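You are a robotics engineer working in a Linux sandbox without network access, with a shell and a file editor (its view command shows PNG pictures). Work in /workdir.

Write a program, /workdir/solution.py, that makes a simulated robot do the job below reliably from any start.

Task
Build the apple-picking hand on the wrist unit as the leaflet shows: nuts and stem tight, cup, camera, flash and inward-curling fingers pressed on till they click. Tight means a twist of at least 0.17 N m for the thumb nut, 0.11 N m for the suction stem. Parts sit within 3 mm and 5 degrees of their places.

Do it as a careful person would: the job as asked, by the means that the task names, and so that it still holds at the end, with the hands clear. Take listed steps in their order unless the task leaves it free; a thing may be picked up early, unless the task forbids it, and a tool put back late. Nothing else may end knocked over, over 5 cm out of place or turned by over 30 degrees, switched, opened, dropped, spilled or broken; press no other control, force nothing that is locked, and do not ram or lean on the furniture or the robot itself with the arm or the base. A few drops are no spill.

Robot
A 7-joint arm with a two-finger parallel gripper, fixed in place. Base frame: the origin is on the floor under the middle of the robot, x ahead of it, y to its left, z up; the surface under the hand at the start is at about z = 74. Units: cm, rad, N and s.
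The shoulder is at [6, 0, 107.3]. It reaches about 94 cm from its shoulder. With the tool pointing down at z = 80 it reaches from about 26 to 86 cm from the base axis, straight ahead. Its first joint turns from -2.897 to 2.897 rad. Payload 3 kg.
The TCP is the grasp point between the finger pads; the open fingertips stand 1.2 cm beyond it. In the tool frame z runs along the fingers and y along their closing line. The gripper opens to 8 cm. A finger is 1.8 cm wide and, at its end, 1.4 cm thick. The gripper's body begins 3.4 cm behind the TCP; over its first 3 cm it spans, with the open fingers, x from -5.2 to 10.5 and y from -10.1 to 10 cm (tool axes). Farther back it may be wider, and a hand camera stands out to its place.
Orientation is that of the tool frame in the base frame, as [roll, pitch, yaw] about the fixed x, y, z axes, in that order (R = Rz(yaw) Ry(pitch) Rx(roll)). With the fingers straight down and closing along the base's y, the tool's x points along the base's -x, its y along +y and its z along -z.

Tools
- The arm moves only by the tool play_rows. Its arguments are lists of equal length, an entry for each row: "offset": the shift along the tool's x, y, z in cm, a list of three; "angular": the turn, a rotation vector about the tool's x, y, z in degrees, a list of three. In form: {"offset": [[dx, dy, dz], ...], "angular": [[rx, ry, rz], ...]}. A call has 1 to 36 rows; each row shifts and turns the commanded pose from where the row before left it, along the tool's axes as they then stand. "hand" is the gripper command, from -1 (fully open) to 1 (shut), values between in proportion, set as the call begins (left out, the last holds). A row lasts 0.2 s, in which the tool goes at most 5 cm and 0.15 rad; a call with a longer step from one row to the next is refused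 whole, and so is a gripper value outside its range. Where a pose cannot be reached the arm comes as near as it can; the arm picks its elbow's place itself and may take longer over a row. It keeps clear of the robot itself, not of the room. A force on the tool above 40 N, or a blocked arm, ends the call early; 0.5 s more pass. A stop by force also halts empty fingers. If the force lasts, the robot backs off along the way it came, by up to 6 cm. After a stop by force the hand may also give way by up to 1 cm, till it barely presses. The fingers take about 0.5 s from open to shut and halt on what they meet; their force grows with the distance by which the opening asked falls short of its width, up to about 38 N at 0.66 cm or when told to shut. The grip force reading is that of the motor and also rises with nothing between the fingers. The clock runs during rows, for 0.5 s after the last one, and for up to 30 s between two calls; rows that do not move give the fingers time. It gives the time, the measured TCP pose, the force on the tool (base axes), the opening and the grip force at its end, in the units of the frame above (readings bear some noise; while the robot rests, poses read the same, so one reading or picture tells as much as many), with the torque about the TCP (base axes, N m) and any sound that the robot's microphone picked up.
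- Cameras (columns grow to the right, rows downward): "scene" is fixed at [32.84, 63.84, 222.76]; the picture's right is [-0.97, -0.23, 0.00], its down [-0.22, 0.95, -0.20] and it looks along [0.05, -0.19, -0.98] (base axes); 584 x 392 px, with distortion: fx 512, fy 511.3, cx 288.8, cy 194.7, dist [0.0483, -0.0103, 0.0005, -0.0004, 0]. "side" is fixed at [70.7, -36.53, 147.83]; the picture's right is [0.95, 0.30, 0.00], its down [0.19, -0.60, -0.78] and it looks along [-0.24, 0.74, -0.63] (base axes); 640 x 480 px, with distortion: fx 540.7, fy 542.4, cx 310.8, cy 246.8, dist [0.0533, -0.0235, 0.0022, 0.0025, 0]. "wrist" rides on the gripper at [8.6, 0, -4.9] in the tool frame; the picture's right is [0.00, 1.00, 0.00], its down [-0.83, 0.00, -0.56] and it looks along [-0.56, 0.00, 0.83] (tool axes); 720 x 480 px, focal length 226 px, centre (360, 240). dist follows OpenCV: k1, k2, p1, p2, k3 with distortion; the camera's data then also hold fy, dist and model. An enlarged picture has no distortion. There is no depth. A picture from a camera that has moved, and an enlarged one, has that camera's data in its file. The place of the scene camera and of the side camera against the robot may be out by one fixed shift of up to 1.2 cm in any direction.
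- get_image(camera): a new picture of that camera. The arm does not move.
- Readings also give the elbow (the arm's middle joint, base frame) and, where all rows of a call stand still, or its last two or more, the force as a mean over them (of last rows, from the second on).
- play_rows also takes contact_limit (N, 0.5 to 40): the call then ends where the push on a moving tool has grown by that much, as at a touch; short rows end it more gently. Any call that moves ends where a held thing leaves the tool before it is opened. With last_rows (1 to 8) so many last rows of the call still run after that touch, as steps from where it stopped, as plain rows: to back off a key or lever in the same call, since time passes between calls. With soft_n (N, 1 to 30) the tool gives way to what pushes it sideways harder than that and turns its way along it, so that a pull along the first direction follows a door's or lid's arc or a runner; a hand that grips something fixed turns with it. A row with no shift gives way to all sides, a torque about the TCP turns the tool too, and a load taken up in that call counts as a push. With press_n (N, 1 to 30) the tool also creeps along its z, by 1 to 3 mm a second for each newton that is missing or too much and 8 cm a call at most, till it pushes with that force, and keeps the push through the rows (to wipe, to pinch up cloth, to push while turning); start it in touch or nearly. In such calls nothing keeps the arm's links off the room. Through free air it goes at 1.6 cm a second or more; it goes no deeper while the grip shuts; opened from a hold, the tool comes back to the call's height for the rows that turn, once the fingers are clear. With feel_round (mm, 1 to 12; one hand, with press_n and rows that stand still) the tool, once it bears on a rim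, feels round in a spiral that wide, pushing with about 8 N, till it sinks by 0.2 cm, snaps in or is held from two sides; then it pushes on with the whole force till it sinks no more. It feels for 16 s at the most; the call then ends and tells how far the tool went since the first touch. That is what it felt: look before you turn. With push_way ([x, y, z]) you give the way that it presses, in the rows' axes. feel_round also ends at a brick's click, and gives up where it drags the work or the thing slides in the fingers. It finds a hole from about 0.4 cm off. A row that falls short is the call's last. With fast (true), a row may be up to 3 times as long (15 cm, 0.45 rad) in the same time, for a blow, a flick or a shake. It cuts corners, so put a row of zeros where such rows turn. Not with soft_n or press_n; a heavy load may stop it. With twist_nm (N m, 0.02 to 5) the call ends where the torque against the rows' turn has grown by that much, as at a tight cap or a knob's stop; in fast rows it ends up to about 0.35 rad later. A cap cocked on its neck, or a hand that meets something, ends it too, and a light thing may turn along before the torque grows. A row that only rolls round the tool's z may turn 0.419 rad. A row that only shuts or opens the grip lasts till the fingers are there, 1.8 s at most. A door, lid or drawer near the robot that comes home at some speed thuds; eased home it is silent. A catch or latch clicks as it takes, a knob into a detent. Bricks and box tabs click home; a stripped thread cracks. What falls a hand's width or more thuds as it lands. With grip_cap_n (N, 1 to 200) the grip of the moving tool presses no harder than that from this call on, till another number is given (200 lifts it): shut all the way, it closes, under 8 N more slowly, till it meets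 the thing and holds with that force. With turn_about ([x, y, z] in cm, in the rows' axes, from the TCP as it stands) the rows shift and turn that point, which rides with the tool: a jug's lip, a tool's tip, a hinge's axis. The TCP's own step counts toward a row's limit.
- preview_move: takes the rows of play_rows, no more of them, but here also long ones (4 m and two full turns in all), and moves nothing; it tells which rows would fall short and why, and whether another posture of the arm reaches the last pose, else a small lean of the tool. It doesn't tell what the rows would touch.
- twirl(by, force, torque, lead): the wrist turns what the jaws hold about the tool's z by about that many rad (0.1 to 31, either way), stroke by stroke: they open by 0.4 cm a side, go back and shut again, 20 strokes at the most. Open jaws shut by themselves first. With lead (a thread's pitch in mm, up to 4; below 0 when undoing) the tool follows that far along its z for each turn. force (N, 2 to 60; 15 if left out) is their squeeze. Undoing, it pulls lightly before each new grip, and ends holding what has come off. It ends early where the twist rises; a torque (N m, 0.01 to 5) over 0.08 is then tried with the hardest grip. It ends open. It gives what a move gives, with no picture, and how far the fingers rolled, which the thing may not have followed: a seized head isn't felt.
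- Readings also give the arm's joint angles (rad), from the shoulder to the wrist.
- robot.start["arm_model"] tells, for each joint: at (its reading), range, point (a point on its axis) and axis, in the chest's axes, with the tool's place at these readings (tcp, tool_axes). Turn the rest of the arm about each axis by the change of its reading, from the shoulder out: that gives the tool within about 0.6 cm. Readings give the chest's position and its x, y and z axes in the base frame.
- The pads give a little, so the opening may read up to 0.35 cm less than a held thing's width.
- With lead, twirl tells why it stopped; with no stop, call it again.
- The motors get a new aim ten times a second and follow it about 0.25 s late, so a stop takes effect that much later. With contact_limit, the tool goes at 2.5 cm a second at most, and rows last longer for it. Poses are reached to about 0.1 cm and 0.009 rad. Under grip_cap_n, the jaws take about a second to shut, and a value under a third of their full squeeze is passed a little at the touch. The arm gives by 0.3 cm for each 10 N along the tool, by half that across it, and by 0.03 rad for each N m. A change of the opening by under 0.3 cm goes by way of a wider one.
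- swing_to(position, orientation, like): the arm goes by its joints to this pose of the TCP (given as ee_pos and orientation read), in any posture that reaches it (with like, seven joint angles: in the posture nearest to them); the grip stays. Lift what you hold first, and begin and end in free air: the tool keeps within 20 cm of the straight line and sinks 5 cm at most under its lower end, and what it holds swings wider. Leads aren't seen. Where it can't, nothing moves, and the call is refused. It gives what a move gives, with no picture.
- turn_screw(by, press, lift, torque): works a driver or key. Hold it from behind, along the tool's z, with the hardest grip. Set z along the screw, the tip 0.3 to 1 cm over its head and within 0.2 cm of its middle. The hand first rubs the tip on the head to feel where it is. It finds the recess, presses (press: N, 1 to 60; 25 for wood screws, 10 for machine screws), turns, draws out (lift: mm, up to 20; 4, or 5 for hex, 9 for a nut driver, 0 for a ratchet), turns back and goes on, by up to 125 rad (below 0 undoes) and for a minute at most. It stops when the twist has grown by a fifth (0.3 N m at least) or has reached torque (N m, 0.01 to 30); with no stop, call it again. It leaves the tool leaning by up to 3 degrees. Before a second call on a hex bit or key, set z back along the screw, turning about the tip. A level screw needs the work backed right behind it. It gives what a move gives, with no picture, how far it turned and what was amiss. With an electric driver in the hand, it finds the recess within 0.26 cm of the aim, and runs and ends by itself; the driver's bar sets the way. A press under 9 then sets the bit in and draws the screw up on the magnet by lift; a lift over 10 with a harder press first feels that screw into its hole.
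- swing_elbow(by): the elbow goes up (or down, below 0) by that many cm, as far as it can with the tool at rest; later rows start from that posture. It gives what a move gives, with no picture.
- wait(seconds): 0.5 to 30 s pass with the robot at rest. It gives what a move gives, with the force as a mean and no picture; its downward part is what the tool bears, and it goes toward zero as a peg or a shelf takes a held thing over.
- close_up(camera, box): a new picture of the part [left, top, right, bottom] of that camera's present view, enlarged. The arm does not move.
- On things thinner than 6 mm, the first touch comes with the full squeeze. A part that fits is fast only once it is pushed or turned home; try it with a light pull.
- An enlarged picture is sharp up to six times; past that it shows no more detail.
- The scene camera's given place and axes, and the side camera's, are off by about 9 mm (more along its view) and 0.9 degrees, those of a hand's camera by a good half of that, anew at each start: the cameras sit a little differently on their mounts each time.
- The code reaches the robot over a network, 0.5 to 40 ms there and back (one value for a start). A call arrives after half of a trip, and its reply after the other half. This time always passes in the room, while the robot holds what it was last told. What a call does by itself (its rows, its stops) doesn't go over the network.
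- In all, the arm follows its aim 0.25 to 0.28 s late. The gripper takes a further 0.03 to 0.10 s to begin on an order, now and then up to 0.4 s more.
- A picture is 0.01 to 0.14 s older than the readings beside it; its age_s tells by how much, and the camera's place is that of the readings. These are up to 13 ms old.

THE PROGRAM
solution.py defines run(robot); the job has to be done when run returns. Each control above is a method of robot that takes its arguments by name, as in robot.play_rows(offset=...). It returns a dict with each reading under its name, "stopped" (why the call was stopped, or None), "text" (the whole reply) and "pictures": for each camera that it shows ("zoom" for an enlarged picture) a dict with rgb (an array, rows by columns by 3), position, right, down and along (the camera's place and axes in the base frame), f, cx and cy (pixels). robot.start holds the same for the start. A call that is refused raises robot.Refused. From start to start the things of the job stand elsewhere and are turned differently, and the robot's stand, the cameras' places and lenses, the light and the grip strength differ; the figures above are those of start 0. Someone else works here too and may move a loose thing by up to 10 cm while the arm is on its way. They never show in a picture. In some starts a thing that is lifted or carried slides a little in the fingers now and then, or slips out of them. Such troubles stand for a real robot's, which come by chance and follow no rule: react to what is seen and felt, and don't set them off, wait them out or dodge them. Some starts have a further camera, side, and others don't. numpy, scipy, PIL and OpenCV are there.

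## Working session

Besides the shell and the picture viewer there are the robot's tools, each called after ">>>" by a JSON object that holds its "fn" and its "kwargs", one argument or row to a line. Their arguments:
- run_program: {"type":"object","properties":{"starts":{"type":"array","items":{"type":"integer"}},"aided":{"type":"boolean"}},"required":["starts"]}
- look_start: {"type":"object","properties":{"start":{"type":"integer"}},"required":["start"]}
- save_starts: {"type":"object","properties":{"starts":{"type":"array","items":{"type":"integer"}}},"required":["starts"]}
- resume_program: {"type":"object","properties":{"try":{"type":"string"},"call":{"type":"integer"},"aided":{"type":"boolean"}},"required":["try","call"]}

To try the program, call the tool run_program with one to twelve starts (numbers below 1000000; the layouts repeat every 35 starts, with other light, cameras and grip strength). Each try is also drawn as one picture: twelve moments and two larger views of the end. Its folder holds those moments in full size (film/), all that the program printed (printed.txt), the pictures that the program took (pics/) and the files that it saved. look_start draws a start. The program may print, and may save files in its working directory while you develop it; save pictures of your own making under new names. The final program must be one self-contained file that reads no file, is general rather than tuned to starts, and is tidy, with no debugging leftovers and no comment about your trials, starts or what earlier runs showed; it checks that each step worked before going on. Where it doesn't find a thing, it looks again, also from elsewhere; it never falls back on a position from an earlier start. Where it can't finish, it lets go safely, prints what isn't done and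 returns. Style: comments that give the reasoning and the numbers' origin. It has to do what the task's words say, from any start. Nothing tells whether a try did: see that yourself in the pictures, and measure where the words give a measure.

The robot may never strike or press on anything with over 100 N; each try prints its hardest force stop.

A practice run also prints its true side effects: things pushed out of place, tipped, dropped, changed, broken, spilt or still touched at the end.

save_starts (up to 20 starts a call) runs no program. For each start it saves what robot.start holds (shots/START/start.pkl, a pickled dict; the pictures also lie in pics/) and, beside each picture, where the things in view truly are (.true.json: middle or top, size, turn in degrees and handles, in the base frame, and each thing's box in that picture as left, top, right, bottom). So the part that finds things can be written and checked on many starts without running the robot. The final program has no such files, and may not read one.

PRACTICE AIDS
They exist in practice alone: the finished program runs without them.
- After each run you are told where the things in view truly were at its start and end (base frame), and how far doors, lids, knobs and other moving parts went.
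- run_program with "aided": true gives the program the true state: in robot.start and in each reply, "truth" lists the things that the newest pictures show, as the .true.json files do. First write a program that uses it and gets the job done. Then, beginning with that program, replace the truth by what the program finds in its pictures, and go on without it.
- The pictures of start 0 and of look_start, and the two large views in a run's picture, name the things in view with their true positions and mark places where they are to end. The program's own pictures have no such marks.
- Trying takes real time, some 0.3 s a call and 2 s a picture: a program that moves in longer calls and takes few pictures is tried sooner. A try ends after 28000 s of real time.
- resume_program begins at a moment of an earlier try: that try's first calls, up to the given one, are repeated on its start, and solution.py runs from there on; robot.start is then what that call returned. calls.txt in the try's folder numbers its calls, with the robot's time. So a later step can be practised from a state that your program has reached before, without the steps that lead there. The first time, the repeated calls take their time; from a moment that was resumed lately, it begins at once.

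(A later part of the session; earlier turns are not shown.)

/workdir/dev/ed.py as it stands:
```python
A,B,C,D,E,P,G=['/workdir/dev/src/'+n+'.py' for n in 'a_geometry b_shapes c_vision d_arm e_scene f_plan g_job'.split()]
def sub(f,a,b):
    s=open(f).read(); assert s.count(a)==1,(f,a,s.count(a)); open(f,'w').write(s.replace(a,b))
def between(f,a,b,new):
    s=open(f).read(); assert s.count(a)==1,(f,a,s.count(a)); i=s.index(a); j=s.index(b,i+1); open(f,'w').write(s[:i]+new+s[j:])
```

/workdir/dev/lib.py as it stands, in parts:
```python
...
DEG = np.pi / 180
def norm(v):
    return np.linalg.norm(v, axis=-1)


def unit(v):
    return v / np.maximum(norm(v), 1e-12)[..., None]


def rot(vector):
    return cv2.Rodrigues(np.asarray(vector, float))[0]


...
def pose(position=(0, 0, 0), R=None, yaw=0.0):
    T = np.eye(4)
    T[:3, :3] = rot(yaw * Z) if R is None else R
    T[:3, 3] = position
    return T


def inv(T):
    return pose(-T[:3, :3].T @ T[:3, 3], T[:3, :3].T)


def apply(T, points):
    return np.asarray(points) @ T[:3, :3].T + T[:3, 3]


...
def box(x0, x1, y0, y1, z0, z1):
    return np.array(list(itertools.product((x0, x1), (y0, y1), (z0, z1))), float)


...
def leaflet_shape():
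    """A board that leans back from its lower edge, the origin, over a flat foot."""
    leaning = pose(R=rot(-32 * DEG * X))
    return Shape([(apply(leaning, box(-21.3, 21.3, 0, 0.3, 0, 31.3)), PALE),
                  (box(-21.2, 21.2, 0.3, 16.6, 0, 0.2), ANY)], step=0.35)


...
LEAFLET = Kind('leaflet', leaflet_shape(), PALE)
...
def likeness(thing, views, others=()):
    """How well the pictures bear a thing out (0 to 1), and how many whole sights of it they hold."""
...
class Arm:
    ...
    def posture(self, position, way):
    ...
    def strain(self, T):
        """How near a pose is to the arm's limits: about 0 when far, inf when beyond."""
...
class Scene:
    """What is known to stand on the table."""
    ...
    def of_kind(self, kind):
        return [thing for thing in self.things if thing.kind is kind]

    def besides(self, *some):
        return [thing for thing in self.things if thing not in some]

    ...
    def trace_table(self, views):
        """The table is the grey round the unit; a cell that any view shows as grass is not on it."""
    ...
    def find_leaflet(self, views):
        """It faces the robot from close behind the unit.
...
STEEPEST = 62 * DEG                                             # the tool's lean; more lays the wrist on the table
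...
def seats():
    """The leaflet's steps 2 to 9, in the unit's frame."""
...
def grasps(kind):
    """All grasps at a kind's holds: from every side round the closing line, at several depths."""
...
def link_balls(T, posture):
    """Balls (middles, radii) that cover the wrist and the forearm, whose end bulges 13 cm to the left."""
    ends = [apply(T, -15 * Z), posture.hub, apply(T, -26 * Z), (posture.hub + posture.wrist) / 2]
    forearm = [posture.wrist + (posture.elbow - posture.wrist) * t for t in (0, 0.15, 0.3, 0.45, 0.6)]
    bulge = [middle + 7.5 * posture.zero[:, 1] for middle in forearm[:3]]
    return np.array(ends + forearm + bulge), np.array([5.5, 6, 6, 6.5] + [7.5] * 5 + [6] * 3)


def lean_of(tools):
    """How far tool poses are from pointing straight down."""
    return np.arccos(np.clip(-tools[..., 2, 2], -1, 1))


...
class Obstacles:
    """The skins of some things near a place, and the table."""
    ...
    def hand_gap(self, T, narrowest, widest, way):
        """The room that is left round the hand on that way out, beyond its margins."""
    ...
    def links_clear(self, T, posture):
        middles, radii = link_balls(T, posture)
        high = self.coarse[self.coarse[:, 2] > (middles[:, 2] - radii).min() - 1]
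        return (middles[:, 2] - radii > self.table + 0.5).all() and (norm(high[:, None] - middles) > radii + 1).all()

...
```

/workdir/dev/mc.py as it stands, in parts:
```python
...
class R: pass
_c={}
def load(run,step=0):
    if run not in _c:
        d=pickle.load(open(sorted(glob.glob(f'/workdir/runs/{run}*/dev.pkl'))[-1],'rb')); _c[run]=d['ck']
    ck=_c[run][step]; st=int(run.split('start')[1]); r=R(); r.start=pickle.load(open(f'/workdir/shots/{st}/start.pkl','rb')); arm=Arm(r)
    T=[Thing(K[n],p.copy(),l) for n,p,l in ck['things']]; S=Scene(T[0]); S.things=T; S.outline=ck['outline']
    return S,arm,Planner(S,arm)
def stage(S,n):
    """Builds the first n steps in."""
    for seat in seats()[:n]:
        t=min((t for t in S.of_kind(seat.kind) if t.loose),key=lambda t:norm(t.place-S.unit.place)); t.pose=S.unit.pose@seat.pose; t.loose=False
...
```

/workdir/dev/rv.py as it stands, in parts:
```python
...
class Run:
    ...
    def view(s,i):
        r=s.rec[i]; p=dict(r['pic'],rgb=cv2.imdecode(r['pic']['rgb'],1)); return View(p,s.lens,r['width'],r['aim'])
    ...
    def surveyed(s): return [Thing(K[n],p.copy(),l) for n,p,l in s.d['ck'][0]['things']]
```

```bash
cd /workdir; cat dev/src/g_job.py | tail -n +291; cat dev/x_log.py; cat /tmp/x_drop.py
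```

```text
        self.unload()
        thing.pose, self.held = arm.at @ self.in_hand, None
        arm.rest(4, opening=end.opening)
        start = arm.aim
        self.feel_along([shifted(start, offset) for offset in end.way_open], 'drawing back')

    def park(self, plan):
        """Sets the part down on the table and sees that it stays as it was put."""
        arm, thing, goal = self.arm, plan.thing, plan.put.part
        if arm.home_in(shifted(goal, 0.6 * Z) @ inv(self.in_hand), contact_limit=TOUCH):
            arm.move(shifted(arm.aim, -0.9 * Z), step=0.1, contact_limit=2.5)
        self.let_go(plan.put)
        thing.pose, thing.parked = plan.put.rest, thing.parked + 1
        if not self.refit(thing, [arm.look(thing.corners, 1.0)]):
            self.lost([thing])

    def drag(self, plan):
        """Draws a part out under a light fingertip; the pads hold it better than the table does."""
        arm, above = self.arm, shifted(plan.pose, Z)
        self.travel(shifted(above, plan.run), 0.0)
        self.feel_along([shifted(above, plan.run), above], 'reaching in')
        if not arm.move(shifted(above, -1.6 * Z), step=0.1, contact_limit=2):
            arm.move(shifted(arm.aim, plan.run), step=0.3, press_n=3, push_way=arm.downward())
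        arm.move(shifted(above, plan.run), contact_limit=TOUCH)
        self.lost([plan.thing], plan.thing.middle + plan.run)

    def abandon(self):
        """Gets rid of whatever is in the jaws, gently and on a free spot, and finds it again."""
        arm, thing, scene = self.arm, self.held, self.scene
        back = thing.place - arm.at[:3, 3]      # a fall is noticed late, so it lies some way back
        where = arm.at[:3, 3] + unit(back) * min(norm(back) / 2, 10)
        if arm.width > EMPTY:
            where = self.planner.free_spots(thing)[0]
            self.travel(arm.eased(pose(where, arm.aim[:3, :3])))
            arm.move(pose(where + Z, arm.aim[:3, :3]), step=0.3, contact_limit=3)
            self.unload()
            arm.rest(4, opening=min(arm.width + 2, 8.0))
        self.held = None
        scene.things.remove(thing)
        self.seek(thing.kind, where)

    # -- building in

    def lower(self, seat, goal):
        """Leads the part down its guide; tells whether it got to where it rests, or is pressed from."""
        arm, foot = self.arm, self.in_hand[:3, 3]
        above = shifted(goal, (self.scene.table + seat.guide + 0.3 - goal[2, 3]) * Z) @ inv(self.in_hand)
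        if not arm.home_in(above, foot, contact_limit=TOUCH):
            return False
        beyond = 0.3 if seat.click or seat.torque else 0.0 if seat.early else 0.15
        enough = 0.5 if seat.click else 0.25    # whatever could catch a part lies higher than that
        for limit in (4, 8, 14, None, 8):
            if limit:
                arm.move(shifted(arm.aim, -(self.height_over(goal) + beyond) * Z), step=0.15, contact_limit=limit)
            else:                               # it bears on the guide's rim
                arm.rest(10, press_n=8, feel_round=3, push_way=arm.downward())
            if arm.width < EMPTY or self.height_over(goal) < enough:
                return arm.width > EMPTY
            self.unload()                       # this also gives way to a chamfer's sideways push
        return False

    def press(self):
        """Presses ever harder till the part clicks; one that wasn't heard to is tried with a light pull."""
        arm = self.arm
        for force in (10, 20, 30):
            arm.rest(5, press_n=force, push_way=arm.downward())
            if any('snap' in sound for sound in arm.heard):
                return True
        self.unload()
        return not arm.move(shifted(arm.aim, 0.3 * Z), step=0.05, contact_limit=2.5)

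    def measure(self, thing, target):
        """How far above its place a part sits, by new pictures; None if it isn't seen on its guide."""
        arm = self.arm
        for turn in (0, 2, -2):
            if turn:
                self.travel(arm.eased(arm.aim @ pose(yaw=turn)))
            view = arm.look(apply(target, thing.kind.shape.corners), 1.5)
            score, sights, T = best_fit(thing.kind, [shifted(target, z * Z) for z in (0, 0.6, 1.2)], [view],
                                        self.scene.besides(thing), RAISED, SURE + 0.15)
            # The distance holds to 0.3 cm only, but the guide keeps the part within 0.05 cm of its axis.
            off, ray = (T - target)[:3, 3], unit(apply(T, thing.kind.shape.middle) - view.eye)
            along = -(off[:2] @ ray[:2]) / (ray[:2] @ ray[:2] + (0.05 / 0.3) ** 2)
            height = off[2] + along * ray[2]
            if sights > 0.3 and score > GONE and norm((off + along * ray)[:2]) < 0.3 and height > -0.3:
                thing.pose = shifted(T, (along if height > 0.25 else -off[2] / ray[2]) * ray)
                return height
        return None

    def tighten(self, least):
        """Turns on in small steps with the hardest grip; returns the most twist that the part has borne.

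        A twist that stays while the arm rests proves the part that tight.  Near 0.2 N m the
        pads begin to slip, and bite anew on each of the head's flats, 0.75 rad apart.
        """
        arm, borne = self.arm, 0.0
        arm.rest(5, opening=0.0, grip_cap_n=200)
        while borne < least + SPARE_TWIST and arm.last_joint < arm.roll_range[1] - 0.2:
            self.must(arm.roll(0.06), 'tightening')
            if arm.reply['wrist_torque'][2] > least + SPARE_TWIST - 0.02:
                borne = max(borne, arm.twist(4))
        return borne

    def turn_down(self, seat, thing, target):
        """Runs a screwed part down its thread and tightens it; tells whether it is surely tight.

        The strokes are as long as the wrist allows.  Their grip is so light that it slips
        rather than overtighten the part.
        """
        arm, opening = self.arm, thing.kind.holds[0][2] + 0.8
        first, last = arm.roll_range + (0.15, -0.15)
        T = arm.rolled(np.r_[target[:2, 3], thing.pose[2, 3] + seat.grip], -Z, first + 0.2)
        self.travel(T, opening)
        self.must(arm.home_in(T, contact_limit=TOUCH), 'coming down')
        for _ in range(10):
            arm.rest(5, opening=0.0, grip_cap_n=8)
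            if not arm.roll(last - arm.last_joint, PITCH, twist_nm=0.06) and 'torque' in arm.stopped:
                break
            arm.roll(first - arm.last_joint, wait=2, opening=opening)
        arm.roll(min(0, last - 2.5 - arm.last_joint), wait=2, opening=opening)      # room for three flats
        borne = self.tighten(seat.torque)
        arm.rest(4, opening=opening)
        self.feel_along([shifted(arm.aim, 4 * Z)], 'drawing back')
        return borne > seat.torque + SPARE_TWIST / 2

    def put_on(self, plan):
        """Puts the held part on its guide, and presses it on if it is one that clicks; tells if it went on."""
        arm, seat = self.arm, plan.seat
        arm.heard.clear()
        if not (self.lower(seat, plan.put.part) and (not seat.click or self.press())):
            self.planner.shunned.append(plan.put.pose)
            self.unload()
            arm.move(shifted(arm.aim, (self.scene.table + seat.guide + 1.5 - (arm.at @ self.in_hand)[2, 3]) * Z),
                     step=0.3)
            return False
        plan.thing.loose, self.placed = not seat.click, plan
        self.let_go(plan.put)
        return True

    def secure(self):
        """Sees that the part just put on sits in its place, and screws it down if it has a thread.

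        What has clicked, or has been turned onto its thread, is never pulled at again.
        """
        thing, seat = self.placed.thing, self.placed.seat
        target = shifted(self.placed.put.part, -seat.early * Z)
        height, tight = self.measure(thing, target), not seat.torque
        for _ in range(3):
            if seat.torque and height is not None and not (tight and height < 0.25):
                thing.loose = False
                tight = self.turn_down(seat, thing, target)
                height = self.measure(thing, target)
        self.placed = None
        if height is None:
            self.lost([thing], target[:3, 3])
        if height > 0.25 and thing.loose:
            raise Trouble(f'the {thing.kind.name} is not home')
        if seat.torque and (height > 0.25 or not tight):
            self.doubts.append(f'A {thing.kind.name} could not be shown to be down and tight.')
        thing.loose = False
        self.built.append((seat, thing))

    def target_of(self, seat):
        """A finger follows its knuckle, which has some play in its channel."""
        target = self.scene.unit.pose @ seat.pose
        if seat.kind is FINGER:
            knuckle = min(self.scene.of_kind(KNUCKLE), key=lambda thing: norm(thing.place - target[:3, 3]))
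            target = pose(np.r_[apply(knuckle.pose, 0.8 * X)[:2], target[2, 3]], target[:3, :3])
        return target

    def next_plan(self, seat):
        """The next move for a step: for a part that has been parked, else for the nearest that allows one.

        Where none does, they may have been seen wrongly and are sought anew.
        """
        scene = self.scene
        for tries_left in (2, 1, 0):
            loose = [thing for thing in scene.of_kind(seat.kind) if thing.loose]
            for thing in sorted(loose, key=lambda thing: (not thing.parked, norm(thing.place - scene.unit.place))):
                plan = self.planner.next_move(thing, seat, self.target_of(seat))
                if plan:
                    return plan
            if tries_left:
                self.planner.shunned.clear()
                scene.things = scene.besides(*loose)
                for near in [thing.place for thing in loose] or [None]:
                    self.seek(seat.kind, near)
        print(f'No {seat.kind.name} ' + ('can be reached.' if loose else 'was found.'))
        return None

    def transfer(self, plan):
        """Takes a part and parks it, or puts it on the unit."""
        self.take(plan)
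        for _ in range(3):
            plan = self.carry(plan)
            if not plan.seat:
                return self.park(plan)
            if self.put_on(plan):
                return None
        raise Trouble(f'the {plan.thing.kind.name} would not go on')

    def step(self, seat):
        """Builds one part in; tells whether that has worked."""
        for _ in range(24):
            try:
                if self.held:
                    self.abandon()
                if self.placed:
                    self.secure()
                    return True
                plan = self.next_plan(seat)
                if not plan:
                    break
                (self.drag if isinstance(plan, Drag) else self.transfer)(plan)
            except Trouble as trouble:
                print(f'{seat.kind.name}: {trouble}')
        return False

    def finish(self):
        """Leaves the jaws empty and the hand high over the table's front."""
        if self.held:
            self.abandon()
        self.look_from(self.scene.at(0, -10), bearing_of(-self.scene.unit.pose[:3, 1]))


def run(robot):
    job, steps = Job(robot), seats()
    try:
        job.find_the_unit()
        job.survey()
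        for seat in steps:
            if not job.step(seat):
                break
        job.finish()
    except Trouble as trouble:
        print(trouble)
    left = [seat.kind.name for seat in steps[len(job.built):]]
    print('Not done: ' + ', '.join(left) if left else 'The hand is built.', *job.doubts, sep='\n')


# ---- development harness (not part of the final program)
import pickle, time, traceback, os
np.set_printoptions(precision=2, suppress=True, linewidth=220)
_L = []; _calls = [0]; _t0 = time.time(); _JOB = [None]; _VIEWS = []; _CK = []
def log(*a):
    j = _JOB[0]; _L.append('[%d %.0f/%.0f] ' % (_calls[0], j.arm.reply['time_s'] if j else 0, time.time() - _t0) + ' '.join(map(str, a)))
def U(T):
    s = _JOB[0].scene
    if s is None: return T[:3, 3]
    Q = inv(s.unit.pose) @ T
    return '%s y%.1f t%.1f' % (Q[:3, 3], np.degrees(bearing_of(Q[:3, 0])), np.degrees(np.arccos(min(1, abs(Q[2, 2])))))
class _Robot:
    def __init__(s, r): s._r = r; s.start = r.start; s.Refused = r.Refused
    def __getattr__(s, n):
        def f(**k):
            r = getattr(s._r, n)(**k); _calls[0] += 1
            if 'ee_pos' in r and n != 'close_up':
                T = pose(r['ee_pos'], Rotation.from_euler('xyz', r['orientation']).as_matrix())
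                o = {a: (np.round(b, 2).tolist() if a != 'offset' else len(b)) for a, b in k.items() if a not in ('angular', 'push_way')}
                log('    .', n[:4], ' '.join('%s=%s' % (a[:4], b) for a, b in o.items()), '->', U(T), 'F', np.array(r.get('mean force', r['contact_force'])), 'Tz %.2f' % r['wrist_torque'][2],
                    'w %.2f' % r['grip_width'], 'q7 %.2f' % r['joint angles'][6], r.get('heard') or '', ('STOP ' + r['stopped'].replace('the force on the tool changed by as much as was asked', 'contact').split('; the commanded')[0]) if r['stopped'] else '', r.get('fingers rolled', ''), r.get('strokes', ''))
                if 'truth' in r and n == 'play_rows': _JOB[0].truth = r['truth']
            return r
        return f
def _wrap(cls, name, show):
    f = getattr(cls, name)
    def g(self, *a, **k):
        t = time.process_time()
        try: r = f(self, *a, **k)
        except Trouble as e: log(name, 'TROUBLE', e); raise
        log(name, show(self, r, *a, **k), '(%.0fs)' % (time.process_time() - t)); return r
    setattr(cls, name, g)
def _plan(p):
    if isinstance(p, Drag): return 'DRAG %s from %s tool %s run %s' % (p.thing.kind.name, U(p.thing.pose), U(p.pose), p.run)
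    return '%s%s from %s grasp %s lean %.0f/%.0f cost %.1f+%.1f+%.1f open %.1f laden %d to %s' % ('' if p.seat else 'ROUGH ' if p.grasp.rough else 'PARK ', p.thing.kind.name, U(p.thing.pose), p.grasp.pose[:3, 3], lean_of(p.pick.pose) / DEG if p.pick else -1, lean_of(p.put.pose) / DEG, p.grasp.cost, p.pick.cost if p.pick else 0, p.put.cost, p.pick.opening if p.pick else 0, len(p.pick.way_laden) if p.pick else 0, U(p.put.part))
_like = likeness; _LIKES = []
def likeness(*a, **k):
    r = _like(*a, **k); _LIKES.append(r); return r
def _likes():
    s = ' '.join('%.2f/%.1f' % x for x in _LIKES[-12:]); _LIKES.clear(); return s
_wrap(Job, 'next_plan', lambda s, r, seat: r and '== ' + _plan(r))
_wrap(Job, 'survey', lambda s, r: 'unit %s %.2f mount %s %s missing %s' % (s.scene.unit.place, np.degrees(bearing_of(s.scene.unit.pose[:3, 0])), s.arm.lens.mount[:3, 3], rotvec(s.arm.lens.mount[:3, :3]) * 1000, [k.name for k in s.scene.missing()]))
_wrap(Scene, 'discover', lambda s, r, *a: (_likes() and '') + 'least %.2f ' % a[-1] + '; '.join('%s %s %.2f' % (t.kind.name[-6:], U(t.pose), _like(t, a[0], s.besides(t))[0]) for t in r))
_wrap(Scene, 'rummage', lambda s, r, k, *a: '%s %s %s %s' % (k.name, r, r and U(s.things[-1].pose), _likes()))
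_wrap(Job, 'forget_moved', lambda s, r, *a: '%s %s' % ([t.kind.name for t in r], _likes()))
_wrap(Job, 'measure', lambda s, r, t, target: '%s h=%s %s d=%s %s' % (t.kind.name, r and round(r, 2), U(t.pose), (t.pose - target)[:3, 3], _likes()))
for _n in ('lower', 'press', 'turn_down', 'tighten', 'seek', 'abandon', 'park', 'finish'): _wrap(Job, _n, lambda s, r, *a: r)
_wrap(Job, 'carry', lambda s, r, p: '' if r is p else 'REPLAN ' + _plan(r))
_wrap(Job, 'take', lambda s, r, p: 'vs plan %s %s bias %s %s %s' % ((s.in_hand - inv(p.grasp.pose))[:3, 3], rotvec(s.in_hand[:3, :3] @ p.grasp.pose[:3, :3]) / DEG, (s.first_sight[2] @ s.in_hand - s.in_hand)[:3, 3], rotvec(s.first_sight[2][:3, :3]) / DEG, _likes()))
_wrap(Job, 'transfer', lambda s, r, *a: ''); _wrap(Job, 'secure', lambda s, r, *a: '')
def _refit(self, thing, views, f=Job.refit):
    T = thing.pose; r = f(self, thing, views); log('refit', thing.kind.name, r, (thing.pose - T)[:3, 3], '%.1f' % (apart(T, thing.pose)[1] / DEG), _likes()); return r
Job.refit = _refit
def _hold(self, plan, f=Job.check_hold):
    H = self.in_hand; _LIKES.clear()
    try: f(self, plan)
    finally: log('hold', self.held.kind.name, 'foot', (self.in_hand - H)[:3, 3], 'turn', rotvec(self.in_hand[:3, :3] @ H[:3, :3].T) / DEG, _likes())
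Job.check_hold = _hold
def _view(self, p, aim, f=Arm.view):
    j = _JOB[0]
    _VIEWS.append(dict(call=_calls[0], pic={k: (np.asarray(x, np.uint8) if k == 'rgb' else x) for k, x in p.items()}, at=self.at, width=self.width, aim=aim, held=j.in_hand if j.held else None,
                       things=[(t.kind.name, t.pose, t.loose, t is j.held) for t in j.scene.things] if j.scene else []))
    _VIEWS[-1]['pic']['rgb'] = cv2.imencode('.png', _VIEWS[-1]['pic']['rgb'])[1]
    return f(self, p, aim)
Arm.view = _view
def _state(j):
    return dict(call=_calls[0], things=[(t.kind.name, t.pose, t.loose) for t in j.scene.things], outline=j.scene.outline, mount=j.arm.lens.mount, offsets=list(j.arm.lens.offsets), aim=j.arm.aim,
                built=[j.scene.things.index(t) for _, t in j.built], model=j.arm.robot.start['arm_model'])
def _step(self, seat, f=Job.step):
    _CK.append(_state(self)); return f(self, seat)
Job.step = _step
def _init(self, robot, f=Job.__init__):
    f(self, robot); _JOB[0] = self
Job.__init__ = _init
_RESUME = None
def _resume(robot):
    ck = pickle.loads(__import__('base64').b64decode(_RESUME)); _calls[0] = ck['call']
    robot.start = dict(robot.start, arm_model=ck['model'], pictures=dict(wrist=dict(rgb=np.zeros((480, 720, 3)), f=ck['f'], cx=360, cy=240)))
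    def find(j):
        K = {k.name: k for k in PARTS + (UNIT, LEAFLET, PEG_BOARD)}; T = [Thing(K[n], p, l) for n, p, l in ck['things']]
        j.scene = Scene(T[0]); j.scene.things = T; j.scene.outline = ck['outline']; j.planner = Planner(j.scene, j.arm)
        j.arm.lens.mount = ck['mount']; j.arm.lens.offsets = ck['offsets']; j.arm.aim = ck['aim']; j.skip = list(ck['built']); j.left = ck.get('steps', 99)
    def step(j, seat, f=Job.step):
        if j.skip: j.built.append((seat, j.scene.things[j.skip.pop(0)])); return True
        j.left -= 1
        return j.left >= 0 and f(j, seat)
    Job.find_the_unit = find; Job.survey = lambda j: None; Job.step = step
def run(robot, f=run):
    robot = _Robot(robot)
    if _RESUME: _resume(robot)
    try: f(robot)
    except BaseException: log(traceback.format_exc()); print(traceback.format_exc()[-600:])
    finally:
        open('log.txt', 'w').write('\n'.join(_L) + '\n'); j = _JOB[0]
        pickle.dump(dict(views=_VIEWS, ck=_CK, mount=j.arm.lens.mount, offsets=j.arm.lens.offsets, f=robot.start['pictures']['wrist']['f'], things=[(t.kind.name, t.pose, t.loose) for t in j.scene.things] if j.scene else []), open('dev.pkl', 'wb'))
        print('robot %.0f s, real %.0f s, cpu %.0f s, %d calls, %d pictures' % (j.arm.reply['time_s'], time.time() - _t0, time.process_time(), _calls[0], len(_VIEWS)))

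# ---- practice only: lets go of chosen parts on their way, to try the recovery
_DROPS = {(50.3, 44.4): {0: 0.5, 2: 0.0, 5: 0.3, 9: 0.6, 12: 0.0}, (63, -9.8): {1: 0.6, 4: 0.4, 8: 0.5, 10: 0.0, 13: 0.5}, (45.4, -44.7): {0: 0.0, 3: 0.4, 7: 0.7, 11: 0.5, 14: 0.6}, (71.4, -3.5): {2: 0.3, 6: 0.0, 9: 0.0, 10: 0.6, 12: 0.3}, (54.5, 35.2): {1: 0.0, 4: 0.0, 8: 0.0, 11: 0.0, 13: 0.7}, (61.9, 40.8): {3: 0.7, 5: 0.5, 9: 0.4, 10: 0.3, 14: 0.0}}
_done = set()
def _truth(j, name):
    r = j.arm.robot.get_image(camera='scene'); t = r.get('truth', []); t = t['things'] if isinstance(t, dict) else t
    return ['%s y%s t%s' % (apply(inv(j.scene.unit.pose), x['centre']), x['yaw'], x['tilt']) for x in t if x['name'] == name]
def _carry(self, plan, f=Job.carry):
    key = min(_DROPS, key=lambda k: norm(np.array(k) - self.scene.unit.place[:2])); n = len(self.built)
    if n in _DROPS[key] and n not in _done and plan.seat:
        _done.add(n); arm = self.arm; share = _DROPS[key][n]
        a, b = arm.at @ self.in_hand, plan.put.part
        T = pose((1 - share) * a[:3, 3] + share * b[:3, 3], (b if share > 0.5 else a)[:3, :3]) @ inv(self.in_hand)
        self.travel(T); arm.rest(4, opening=8.0); arm.rest(5, opening=0.0)
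        log('DROPPED', plan.thing.kind.name, 'from', U(arm.at @ self.in_hand), 'to', _truth(self, plan.thing.kind.name))
        raise Trouble('dropped on purpose')
    return f(self, plan)
Job.carry = _carry
def _step2(self, seat, f=Job.step):
    if not f(self, seat):
        log('GAVE UP', seat.kind.name, _truth(self, seat.kind.name)); self.built.append((seat, self.scene.unit))
    return True
Job.step = _step2
def _seek(self, kind, near=None, f=Job.seek):
    self.fails = getattr(self, 'fails', {}); k = (kind.name, len(self.built))
    if self.fails.get(k, 0) >= 1: return False
    r = f(self, kind, near); self.fails[k] = self.fails.get(k, 0) + (not r); return r
Job.seek = _seek
```

```bash
cd /workdir/dev; cat > e2.py <<'E'
from ed import *
sub(B, "rot(-32 * DEG * X)", "rot(-30 * DEG * X)")
sub(B, "0, 0.3, 0, 31.3)", "0, 0.3, 0, 30.7)")
sub(B, "box(-21.2, 21.2, 0.3, 16.6, 0, 0.2)", "box(-21.2, 21.2, 0.3, 15.4, 0, 0.2)")
E
python3 e2.py; cd ..; python3 dev/build.py --solution; cat dev/t_seq.py dev/t_plan.py dev/rv.py dev/t_mc.py dev/mc.py; cat /tmp/a.py; ls runs | tail -30
```

```text
from mc import *
for run in sys.argv[1:]:
    S,arm,Pl=load(run); t0=time.time(); res=[]
    for seat in seats():
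        loose=sorted((t for t in S.of_kind(seat.kind) if t.loose),key=lambda t:norm(t.place-S.unit.place))
        t=loose[0]; u=U0=apply(inv(S.unit.pose),t.middle); up=t.upright; t1=time.time()
        ok,out=solve(S,Pl,t,seat)
        if not ok: t.loose=False; t.pose=S.unit.pose@seat.pose
        if not ok or len(out)>1: res.append('%s%s %s%s %s %.0fs'%('' if ok else 'BAD ',seat.kind.name[-6:],u.round(1),'' if up else ' lying',' '.join(out),time.time()-t1))
    print(run,'%.0fs'%(time.time()-t0),*res,sep='\n   ',flush=True)
from dbg import *
U=pickle.load(open('dev/units.pkl','rb'))
KIND={k.name:k for k in PARTS+(PEG_BOARD,UNIT,LEAFLET)}
class R: pass
def scene_of(st):
    r=R(); r.start=pickle.load(open(f'/workdir/shots/{st}/start.pkl','rb')); arm=Arm(r)
    if os.path.exists(f'dev/scene{st}.pkl') and st!=0:
        sc=pickle.load(open(f'dev/scene{st}.pkl','rb')); S=Scene(Thing(UNIT,sc[0][1])); S.outline=sc[-1]
        S.things+=[Thing(KIND[n],T,KIND[n] in PARTS) for n,T in sc[1:-1]]; return S,arm
    S=Scene(Thing(UNIT,U[st] if st else pose((44.57,44.58,74),yaw=-45*DEG))); S.things.append(Thing(LEAFLET,S.unit.pose@pose((5,22.5,0))))
    S.outline=ConvexHull(apply(S.unit.pose,box(-55,55,-26,34,0,1))[:,:2]).equations
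    for t in truth(st):
        k=KIND.get(t['name'])
        if k is None: continue
        T=pose(yaw=(t['yaw']+(150 if k is COVER else 0))*DEG)
        if t['tilt']>20: T=T@k.rest(X if st==11 else -X)
        c=np.array(t['centre'])-apply(T,k.shape.middle if k is not COVER else np.zeros(3)); c[2]=t['foot_top_z'][0]
        S.things.append(Thing(k,shifted(T,c),k in PARTS))
    return S,arm
if __name__=='__main__':
  for st in map(int,sys.argv[1:]):
    S,arm=scene_of(st); P=Planner(S,arm); t0=time.time(); out=[]
    for seat in seats():
        target=S.unit.pose@seat.pose
        for n in range(5):
            t1=time.time()
            thing=min((t for t in S.of_kind(seat.kind) if t.loose),key=lambda t:norm(t.place-S.unit.place))
            plan=P.next_move(thing,seat,target)
            if plan is None: out.append(f'FAIL {seat.kind.name} {thing.place} r={norm(thing.place[:2]-[6,0]):.0f} u={apply(inv(S.unit.pose),thing.place)}'); thing.loose=False; thing.pose=target; break
            tl=[np.degrees(np.arccos(min(1,-e.pose[2,2]))) for e in (plan.pick,plan.put)]; c=plan.grasp.cost+plan.pick.cost+plan.put.cost
            if c>5 or not plan.seat or time.time()-t1>8: out.append('%s%s g%.1f c%.1f+%.1f+%.1f t%.0f/%.0f%s %.0fs'%('' if plan.seat else 'PARK ',plan.thing.kind.name.split()[-1],plan.grasp.pose[2,3],plan.grasp.cost,plan.pick.cost,plan.put.cost,*tl,' slide'*(len(plan.pick.way_laden)>1),time.time()-t1))
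            plan.thing.pose=target if plan.seat else plan.put.rest; plan.thing.parked+=1
            if plan.seat: plan.thing.loose=False; break
        else: out.append('LOOP '+seat.kind.name); thing.loose=False; thing.pose=target
    print(st,'%.0fs'%(time.time()-t0),' | '.join(out),flush=True)
"""Replays a dev run's pictures: load(run) -> (data, lens, list of (record, View maker))"""
from dbg import *
K={k.name:k for k in PARTS+(UNIT,LEAFLET,PEG_BOARD)}
class Run:
    def __init__(s,run):
        s.d=pickle.load(open(sorted(glob.glob(f'/workdir/runs/{run}*/dev.pkl'))[-1],'rb')); s.rec=s.d['views']
        s.lens=Lens(s.d['mount'].copy(),list(s.d['offsets']))
    def view(s,i):
        r=s.rec[i]; p=dict(r['pic'],rgb=cv2.imdecode(r['pic']['rgb'],1)); return View(p,s.lens,r['width'],r['aim'])
    def at(s,call): return min(range(len(s.rec)),key=lambda i:abs(s.rec[i]['call']-call))
    def things(s,i): return [Thing(K[n],p.copy(),l) for n,p,l,h in s.rec[i]['things']]
    def surveyed(s): return [Thing(K[n],p.copy(),l) for n,p,l in s.d['ck'][0]['things']]
from mc import *
RUNS=['014_start2','014_start11','014_start19','014_start4']+['015_start%d'%k for k in (3,10,13,15,16,17)]
def case(seed):
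    rng=np.random.default_rng(seed); run=RUNS[seed%len(RUNS)]; n=int(rng.integers(15))
    S,arm,Pl=load(run); stage(S,n); seat=seats()[n]; kind=seat.kind
    t=min((t for t in S.of_kind(kind) if t.loose),key=lambda t:norm(t.place-S.unit.place)); src=t.place.copy()
    for _ in range(200):
        downs=(-Z,)*(kind is not FINGER)+kind.lies; down=downs[rng.integers(len(downs))]
        s=rng.uniform(0,1); spot=src*(1-s)+S.unit.place*s+np.r_[rng.normal(size=2)*4,0]; spot=S.grounded(spot[None])[0]
        t.pose=pose(spot,yaw=rng.uniform(0,TURN))@kind.rest(down)
        if S.inland(spot[None])[0]>3 and min(o.distance(t.skin).min() for o in S.besides(t))>-0.03: break
    return run,n,S,arm,Pl,t,seat,down
if __name__=='__main__':
  for seed in (range(int(sys.argv[1]),int(sys.argv[2])) if len(sys.argv)==3 else map(int,sys.argv[1].split(','))):
    run,n,S,arm,Pl,t,seat,down=case(seed); u=apply(inv(S.unit.pose),t.middle); r=norm((t.middle-arm.shoulder)[:2]); t0=time.time()
    ok,out=solve(S,Pl,t,seat)
    print(seed,'ok ' if ok else 'BAD',run[4:],n,seat.kind.name[-6:],np.round(down,1),u.round(1),'r%.0f'%r,' '.join(out),'%.0fs'%(time.time()-t0),flush=True)
"""Planner-only trials on the surveyed scenes of earlier runs."""
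from dbg import *
K={k.name:k for k in PARTS+(UNIT,LEAFLET,PEG_BOARD)}
class R: pass
_c={}
def load(run,step=0):
    if run not in _c:
        d=pickle.load(open(sorted(glob.glob(f'/workdir/runs/{run}*/dev.pkl'))[-1],'rb')); _c[run]=d['ck']
    ck=_c[run][step]; st=int(run.split('start')[1]); r=R(); r.start=pickle.load(open(f'/workdir/shots/{st}/start.pkl','rb')); arm=Arm(r)
    T=[Thing(K[n],p.copy(),l) for n,p,l in ck['things']]; S=Scene(T[0]); S.things=T; S.outline=ck['outline']
    return S,arm,Planner(S,arm)
def stage(S,n):
    """Builds the first n steps in."""
    for seat in seats()[:n]:
        t=min((t for t in S.of_kind(seat.kind) if t.loose),key=lambda t:norm(t.place-S.unit.place)); t.pose=S.unit.pose@seat.pose; t.loose=False
def tag(plan):
    p=plan; tilt=np.degrees(np.arccos(np.clip(p.put.rest[2,2],-1,1))); tip=np.degrees(apart(p.put.rest,p.put.part)[1])
    return '%s%s%s[%.0f/%.0f%s]'%('S' if p.seat else 'R' if p.grasp.rough else 'P','' if p.seat else '%.0f'%tilt,'',lean_of(p.pick.pose)/DEG,lean_of(p.put.pose)/DEG,'+%.0f'%tip if tip>1 else '')
def solve(S,Pl,thing,seat,limit=7):
    target=S.unit.pose@seat.pose; out=[]
    for n in range(limit):
        plan=Pl.next_move(thing,seat,target)
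        if plan is None: return False,out+['FAIL']
        if isinstance(plan,Drag):
            out.append('D%.0f'%(lean_of(plan.pose)/DEG)); p=shifted(thing.pose,plan.run); z=S.grounded(apply(p,thing.kind.shape.corners))[:,2].max(); thing.pose=shifted(p,(z-apply(p,thing.kind.shape.corners)[:,2].min())*Z); continue
        out.append(('' if plan.thing is thing else plan.thing.kind.name[-3:]+':')+tag(plan))
        plan.thing.pose=target if plan.seat else plan.put.rest; plan.thing.parked+=1
        if plan.seat: plan.thing.loose=False; return True,out
    return False,out+['LOOP']
import sys; sys.path.insert(0,'/workdir/dev')
from rv import *
runs=['016_start5','016_start8','016_start7','017_start16','016_start12']; D=[]
for run in runs:
    R=Run(run); T=R.surveyed(); S=Scene(T[0]); V=[R.view(i) for i in range(1,19)]
    views=[V[i] for i in (0,2,5,7,9,11,13,16,4,15)]; S.find_leaflet(views); D.append((S.things[1].pose,views,[T[0]]+T[2:]))
def ev(lean,w,l):
    k=Kind('l',Shape([(apply(pose(R=rot(-lean*DEG*X)),box(-w,w,0,0.3,0,l)),PALE)],step=0.35),PALE); s=[]
    for T,views,o in D:
        t=Thing(k,T); fit(t,views,o,reaches=(1,0.5,0.3)); s.append(likeness(t,views,o)[0])
    return np.mean(s)
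lean=float(sys.argv[1])
for lean in map(float,sys.argv[1:]):
  for w in (21.0,21.3,21.6):
    print(lean,w,[round(ev(lean,w,l),3) for l in (29.7,30.2,30.7,31.3)],flush=True)
009_start2
009_start3
009_start6
010_start0
011_start0
012_start0
013_start1
013_start6
014_start11
014_start19
014_start2
014_start4
015_start10
015_start13
015_start15
015_start16
015_start17
015_start3
016_start12
016_start4
016_start5
016_start7
016_start8
016_start9
017_start10
017_start13
017_start15
017_start16
017_start17
017_start3
```

```bash
cd /workdir; export OMP_NUM_THREADS=1 OPENBLAS_NUM_THREADS=1; cat > dev/mk_scenes.py <<'E'
from rv import *
out={}
for run in sorted(os.path.basename(p) for p in glob.glob('/workdir/runs/01[3-9]_start*')):
    try: R=Run(run); T=R.surveyed()
    except Exception as e: print(run,e); continue
    S=Scene(T[0]); V=[R.view(i) for i in range(1,19)]
    views=[V[i] for i in (0,2,5,7,9,11,13,16,4,15)]; S.find_leaflet(views); S.trace_table(views)
    things=[T[0],S.things[1]]+[t for t in T[1:] if t.kind is not LEAFLET]
    out[run]=[dict(things=[(t.kind.name,t.pose,t.loose) for t in things],outline=S.outline)]
    print(run,apply(inv(T[0].pose),S.things[1].place).round(1),'%.2f'%likeness(S.things[1],views,[T[0]])[0],len(things),flush=True)
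pickle.dump(out,open('/workdir/dev/scenes.pkl','wb'))
E
time python3 dev/mk_scenes.py
python3 - <<'E'
import re
s=open('/workdir/dev/mc.py').read()
s=s.replace("""    if run not in _c:
        d=pickle.load(open(sorted(glob.glob(f'/workdir/runs/{run}*/dev.pkl'))[-1],'rb')); _c[run]=d['ck']
""","""    if not _c: _c.update(pickle.load(open('/workdir/dev/scenes.pkl','rb')))
""")
open('/workdir/dev/mc.py','w').write(s)
E
```

```text
013_start1 [ 2.1 21.6  0. ] 0.63 18
013_start6 [ 7.6 20.8  0. ] 0.69 18
014_start11 [ 4.8 22.4  0. ] 0.71 18
014_start19 [-6.4 22.1  0. ] 0.58 18
014_start2 [ 3.9 22.4  0. ] 0.69 18
014_start4 [ 4.4 22.7  0. ] 0.64 18
015_start10 [ 3.6 22.4  0. ] 0.66 18
015_start13 [-3.9 22.1  0. ] 0.63 18
015_start15 [ 1.  22.3  0. ] 0.64 18
015_start16 [-8.2 22.4  0. ] 0.71 18
015_start17 [ 3.9 21.8  0. ] 0.66 18
015_start3 [ 2.1 22.2  0. ] 0.61 18
016_start12 [ 6.8 22.5  0. ] 0.74 18
016_start4 [ 4.3 22.6  0. ] 0.61 18
016_start5 [-10.8  15.    0. ] 0.62 18
016_start7 [-5.2 20.7  0. ] 0.71 18
016_start8 [-0.5 17.1  0. ] 0.65 18
016_start9 [ 1.3 24.   0. ] 0.71 18
017_start10 [ 3.7 22.4  0. ] 0.60 18
017_start13 [-3.9 21.9  0. ] 0.62 18
017_start15 [ 1.  22.3  0. ] 0.63 18
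017_start16 [-8.2 22.4  0. ] 0.70 18
017_start17 [ 4.  21.8  0. ] 0.65 18
017_start3 [ 1.6 22.   0. ] 0.57 18
real	3m5.564s
user	3m3.564s
sys	0m2.255s
```

```bash
cd /workdir; export OMP_NUM_THREADS=1 OPENBLAS_NUM_THREADS=1; (timeout 560 python3 dev/t_seq.py 013_start1 013_start6 014_start11 014_start19 014_start2 014_start4 015_start10 015_start13 015_start15 > /tmp/s1.txt 2>&1 &  timeout 560 python3 dev/t_seq.py 015_start16 015_start17 015_start3 016_start12 016_start5 016_start7 016_start8 016_start9 > /tmp/s2.txt 2>&1; wait); cat /tmp/s1.txt /tmp/s2.txt
```

```text
013_start1
   7s
013_start6
   11s
    block [-13.4  -0.4   1.9] P0[15/5+10] S[0/0] 2s
   finger [28.2  3.4  1. ] lying P90[1/0] P0[30/60] S[0/0] 3s
014_start11
   14s
    block [-0.5 16.2  1.9] ger:P0[0/0] P0[0/0] S[0/0] 6s
   finger [19.9 17.8  1.4] lying P86[4/4] P0[26/60] S[0/0] 4s
014_start19
   7s
    block [-29.3  14.4   1.9] P0[15/5+10] S[0/0] 2s
   finger [21.9 -4.2  1.3] lying P0[27/60] S[0/0] 1s
014_start2
   13s
    block [-29.   20.1   1.9] R0[20/20] S[0/0] 5s
   finger [ 6.  12.7  1. ] lying P90[2/0] P0[30/60] S[0/0] 4s
014_start4
   8s
   finger [18.1 15.5  5.4] P0[45/45] S[0/0] 2s
   finger [38.8 12.8  5.4] P0[45/45] S[0/0] 1s
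015_start10
   7s
    block [-9.6 13.7  1.9] P0[0/0] S[0/0] 2s
   finger [34.2 17.9  5.4] P0[45/45] S[0/0] 2s
015_start13
   10s
   camera [ 0.1 12.2  1.7] P0[0/0] S[0/0] 2s
   finger [  3.4 -10.3   5.4] P0[30/30] S[0/0] 3s
015_start15
   17s
    block [ 2.4 17.2  1.9] ger:P0[0/0] R0[20/20] S[0/0] 12s
015_start16
   13s
   mb nut [46.2  6.2  1.2] ger:P0[0/0] S[30/30] 5s
   camera [ 2.7 14.7  1.7] P0[0/0] S[0/0] 3s
015_start17
   9s
    block [-13.2  -0.6   1.9] P0[30/30] S[0/0] 2s
    block [-13.9  13.    1.9] P0[30/30] S[0/0] 2s
015_start3
   6s
016_start12
   6s
    block [-10.7  10.9   1.9] P0[15/5+10] S[0/0] 2s
016_start5
   5s
016_start7
   5s
016_start8
   10s
   camera [-1.2 -9.9  1.7] P0[15/15] S[0/0] 5s
016_start9
   6s
```

```bash
cd /workdir; grep -h "==" runs/014_start2/log.txt | cut -c1-230 | head -8; echo; grep -h "==" runs/016_start4/log.txt | cut -c1-230 | tail -6; echo; grep -h "==" runs/015_start15/log.txt | cut -c1-230 | head -8; echo; grep -h "==" runs/015_start10/log.txt | cut -c1-230 | tail -5; grep -h "survey" runs/014_start2/log.txt runs/016_start4/log.txt runs/015_start15/log.txt | cut -c1-200
```

```text
[26 32/386] next_plan == drive gear from [ 13.96 -16.22   0.  ] y45.0 t0.0 grasp [0. 0. 2.] lean 0/0 cost 1.3+1.5+0.9 open 5.3 laden 1 to [-0.   0.   6.2] y120.0 t0.0 (2s)
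[48 95/460] next_plan == knuckle block from [-14.51  -5.3    0.  ] y31.8 t0.0 grasp [0.8 0.  2.7] lean 0/0 cost 0.8+0.7+0.1 open 3.5 laden 1 to [-0.   3.8  5.8] y90.0 t0.0 (1s)
[71 127/509] next_plan == knuckle block from [-16.24   2.84   0.  ] y-48.2 t0.0 grasp [0.8 0.  2.4] lean 0/0 cost 0.3+0.1+0.7 open 3.5 laden 1 to [-3.29 -1.9   5.8 ] y-150.0 t0.0 (0s)
[96 160/562] next_plan == PARK knuckle block from [-29.02  20.12   0.  ] y-44.1 t0.0 grasp [ 0.   -0.6   2.04] lean 30/30 cost 2.6+5.2+2.4 open 5.2 laden 1 to [-46.67  -8.49   0.  ] y-75.0 t0.0 (3s)
[123 207/634] next_plan == knuckle block from [-46.71  -8.57   0.  ] y-89.4 t0.0 grasp [0.8 0.  2.4] lean 0/0 cost 0.3+0.2+0.6 open 3.5 laden 1 to [ 3.29 -1.9   5.8 ] y-30.0 t0.0 (0s)
[146 240/683] next_plan == three-armed cover from [-36.     6.52   0.  ] y63.7 t0.0 grasp [0.   0.   2.05] lean 0/0 cost 0.2+0.0+0.5 open 4.3 laden 1 to [-0.    0.    7.45] y30.0 t0.0 (1s)
[169 273/727] next_plan == thumb nut from [20.15 15.35  0.  ] y45.0 t0.0 grasp [0.  0.  1.8] lean 0/0 cost 0.0+0.6+0.1 open 4.0 laden 1 to [4.16 2.4  8.63] y165.0 t0.0 (0s)
[230 475/1062] next_plan == thumb nut from [31.85 17.36  0.  ] y45.0 t0.0 grasp [-0.08  0.    2.09] lean 15/15 cost 0.1+2.7+1.6 open 4.0 laden 1 to [-4.16  2.4   8.63] y150.0 t0.0 (1s)

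[718 1014/1684] next_plan == flash head from [20.91 -0.98  0.  ] y90.0 t0.0 grasp [0.  0.  2.3] lean 0/0 cost 0.1+0.0+0.1 open 4.4 laden 1 to [9.7 0.  4.6] y150.0 t0.0 (0s)
[742 1046/1734] next_plan == curved finger from [  1.71 -16.51   0.  ] y-148.7 t0.0 grasp [0.2 0.  9.4] lean 0/0 cost 0.0+0.7+0.1 open 3.4 laden 1 to [-0.07  4.44  8.2 ] y90.0 t0.0 (1s)
[766 1078/1785] next_plan == PARK curved finger from [18.1  15.52  0.  ] y159.2 t0.0 grasp [0.89 0.64 5.63] lean 45/45 cost 2.3+5.4+3.1 open 2.6 laden 1 to [ 27. -15.   0.] y90.0 t0.0 (3s)
[789 1118/1831] next_plan == curved finger from [ 27.04 -14.88   0.  ] y88.9 t0.0 grasp [0.2 0.  9.4] lean 0/0 cost 0.0+0.0+0.2 open 3.4 laden 1 to [-3.92 -2.32  8.2 ] y-150.0 t0.0 (0s)
[813 1151/1878] next_plan == PARK curved finger from [38.83 12.8   0.  ] y172.8 t0.0 grasp [0.89 0.64 5.63] lean 45/45 cost 2.3+5.1+3.3 open 2.6 laden 1 to [ 41.01 -14.98   0.  ] y-165.0 t0.0 (1s)
[835 1185/1920] next_plan == curved finger from [ 41.26 -15.18   0.  ] y-154.9 t0.0 grasp [0.2 0.  9.4] lean 0/0 cost 0.0+0.1+0.1 open 3.4 laden 1 to [ 3.95 -2.26  8.2 ] y-30.0 t0.0 (0s)

[26 40/458] next_plan == drive gear from [-15.18  -6.67   0.  ] y90.0 t0.0 grasp [0. 0. 2.] lean 0/0 cost 1.3+0.1+0.9 open 5.3 laden 1 to [0.  0.  6.2] y120.0 t0.0 (1s)
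[48 104/578] next_plan == knuckle block from [-19.4  -20.67   0.  ] y-140.2 t0.0 grasp [0.8 0.  2.7] lean 0/0 cost 0.8+1.3+0.1 open 3.5 laden 1 to [0.  3.8 5.8] y90.0 t0.0 (20s)
[75 162/687] next_plan == knuckle block from [-40.7  -13.57   0.  ] y137.8 t0.0 grasp [0.8 0.  2.4] lean 0/0 cost 0.3+0.1+0.7 open 3.5 laden 1 to [-3.29 -1.9   5.8 ] y-150.0 t0.0 (18s)
[98 212/1037] next_plan == three-armed cover from [-17.87  12.76   0.  ] y84.7 t0.0 grasp [ 0.12 -0.2   2.32] lean 15/15 cost 0.3+1.8+1.6 open 4.3 laden 1 to [0.   0.   7.45] y150.0 t0.0 (3s)
[121 276/1122] next_plan == thumb nut from [14.5  17.83  0.  ] y90.0 t0.0 grasp [-0.3   0.    2.32] lean 30/30 cost 0.2+4.0+2.4 open 4.0 laden 1 to [4.16 2.4  8.63] y150.0 t0.0 (2s)
[321 530/1618] next_plan == thumb nut from [4.15 2.43 8.03] y149.4 t0.0 grasp [0.  0.  1.8] lean 0/0 cost 0.0+1.1+0.1 open 4.0 laden 1 to [4.16 2.4  8.63] y165.0 t0.0 (1s)
[330 544/1635] next_plan == thumb nut from [4.17 2.43 8.03] y164.4 t0.0 grasp [0.  0.  1.8] lean 0/0 cost 0.0+1.1+0.1 open 4.0 laden 1 to [4.16 2.4  8.63] y75.0 t0.0 (1s)
[344 559/1659] next_plan == thumb nut from [4.14 2.38 8.04] y-165.7 t0.1 grasp [0.  0.  1.8] lean 0/0 cost 0.0+1.2+0.1 open 4.0 laden 1 to [4.16 2.4  8.63] y75.0 t0.0 (1s)

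[1946 3089/5608] next_plan == PARK curved finger from [27.11 -8.94  0.  ] y104.8 t0.0 grasp [0.2 0.  9.4] lean 0/0 cost 0.0+0.0+0.0 open 3.4 laden 1 to [27.   -9.02  0.  ] y105.0 t0.0 (12s)
[1968 3128/5665] next_plan == PARK curved finger from [26.89 -9.    0.  ] y104.4 t0.0 grasp [0.2 0.  9.4] lean 0/0 cost 0.0+0.0+0.0 open 3.4 laden 1 to [27.   -9.02  0.  ] y105.0 t0.0 (12s)
[1990 3165/5722] next_plan == PARK curved finger from [26.97 -9.05  0.  ] y104.4 t0.0 grasp [0.2 0.  9.4] lean 0/0 cost 0.0+0.0+0.0 open 3.4 laden 1 to [27.   -9.02  0.  ] y105.0 t0.0 (11s)
[2012 3203/5779] next_plan == PARK curved finger from [27.02 -9.11  0.  ] y105.9 t0.0 grasp [0.2 0.  9.4] lean 0/0 cost 0.0+0.0+0.0 open 3.4 laden 1 to [27.   -9.02  0.  ] y105.0 t0.0 (11s)
[2034 3240/5846] next_plan == PARK curved finger from [27.19 -9.01  0.  ] y104.9 t0.0 grasp [0.2 0.  9.4] lean 0/0 cost 0.0+0.0+0.0 open 3.4 laden 1 to [27.   -9.02  0.  ] y105.0 t0.0 (13s)
[26 32/383] survey unit [48.06 40.98 73.98] -45.01 mount [-0.18  0.17  1.19] [ 2.22 -4.79  5.57] missing [] (157s)
[26 38/309] survey unit [68.04 -5.05 73.99] -90.02 mount [-0.76 -0.29  0.51] [ 2.85 -3.78  0.4 ] missing [] (81s)
[26 40/454] survey unit [72.98 -5.   74.02] -89.99 mount [-0.03  0.47 -0.37] [-8.41 -8.85 -0.53] missing [] (122s)
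```

```bash
cd /workdir; export OMP_NUM_THREADS=1 OPENBLAS_NUM_THREADS=1; cat > /tmp/b.py <<'E'
import sys; sys.path.insert(0,'/workdir/dev')
from mc import *
import collections
def dbg(run,n,u):
    S,arm,Pl=load(run); stage(S,n); seat=seats()[n]
    t=min((t for t in S.of_kind(seat.kind) if t.loose),key=lambda t:norm(apply(inv(S.unit.pose),t.place)[:2]-u))
    print(run,'r',norm((t.place-arm.shoulder)[:2]), arm.shoulder,[ (o.kind.name[-6:],apply(inv(S.unit.pose),o.place).round(0).tolist()) for o in S.besides(t) if norm(o.place-t.place)<25])
    why=collections.Counter(); ok=[]
    around=Obstacles(S.besides(t),t.place,S.table)
    for g in grasps(t.kind):
        T=t.pose@g.pose
        if lean_of(T)>STEEPEST: continue
        key='%.0f w%.1f'%(lean_of(T)/DEG,g.width)
        if not np.isfinite(arm.strain(T)): why[key,'reach']+=1; continue
        if around.hand_gap(T,g.width,g.width,[4*Z])<=0: why[key,'hand']+=1; continue
        P=arm.posture(T[:3,3],T[:3,2])
        if not around.links_clear(T,P):
            m,r=link_balls(T,P); d=norm(around.coarse[:,None]-m)-r; i,j=np.unravel_index(d.argmin(),d.shape)
            why[key,'links ball %d %.1f at %s'%(j,d.min(),apply(inv(S.unit.pose),around.coarse[i]).round(0))]+=1; continue
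        why[key,'ok']+=1
    for k in sorted(why): print('  ',k,why[k])
dbg('014_start2',3,(-29,20)); dbg('015_start15',3,(2.4,17.2))
E
python3 /tmp/b.py
```

```text
014_start2 r 83.74872416296648 [  6.     0.01 107.3 ] [(' cover', [-36.0, 7.0, 0.0])]
   ('0 w1.9', 'reach') 12
   ('0 w3.6', 'reach') 10
   ('15 w1.9', 'hand') 6
   ('15 w1.9', 'reach') 18
   ('15 w3.6', 'reach') 24
   ('30 w1.9', 'hand') 6
   ('30 w1.9', 'reach') 18
   ('30 w3.6', 'reach') 24
   ('45 w1.9', 'hand') 12
   ('45 w1.9', 'reach') 12
   ('45 w3.6', 'reach') 24
   ('60 w1.9', 'hand') 12
   ('60 w1.9', 'reach') 12
   ('60 w3.6', 'reach') 24
015_start15 r 64.24784504208532 [  5.99   0.   107.33] [('on cup', [-22.0, -5.0, 0.0])]
   ('0 w1.9', 'ok') 12
   ('0 w3.6', 'hand') 4
   ('0 w3.6', 'ok') 6
   ('15 w1.9', 'hand') 3
   ('15 w1.9', 'ok') 15
   ('15 w1.9', 'reach') 6
   ('15 w3.6', 'hand') 8
   ('15 w3.6', 'ok') 16
   ('30 w1.9', 'hand') 4
   ('30 w1.9', 'ok') 20
   ('30 w3.6', 'hand') 9
   ('30 w3.6', 'ok') 9
   ('30 w3.6', 'reach') 6
   ('45 w1.9', 'reach') 24
   ('45 w3.6', 'hand') 14
   ('45 w3.6', 'ok') 4
   ('45 w3.6', 'reach') 6
   ('60 w1.9', 'reach') 24
   ('60 w3.6', 'hand') 18
   ('60 w3.6', 'reach') 6
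```

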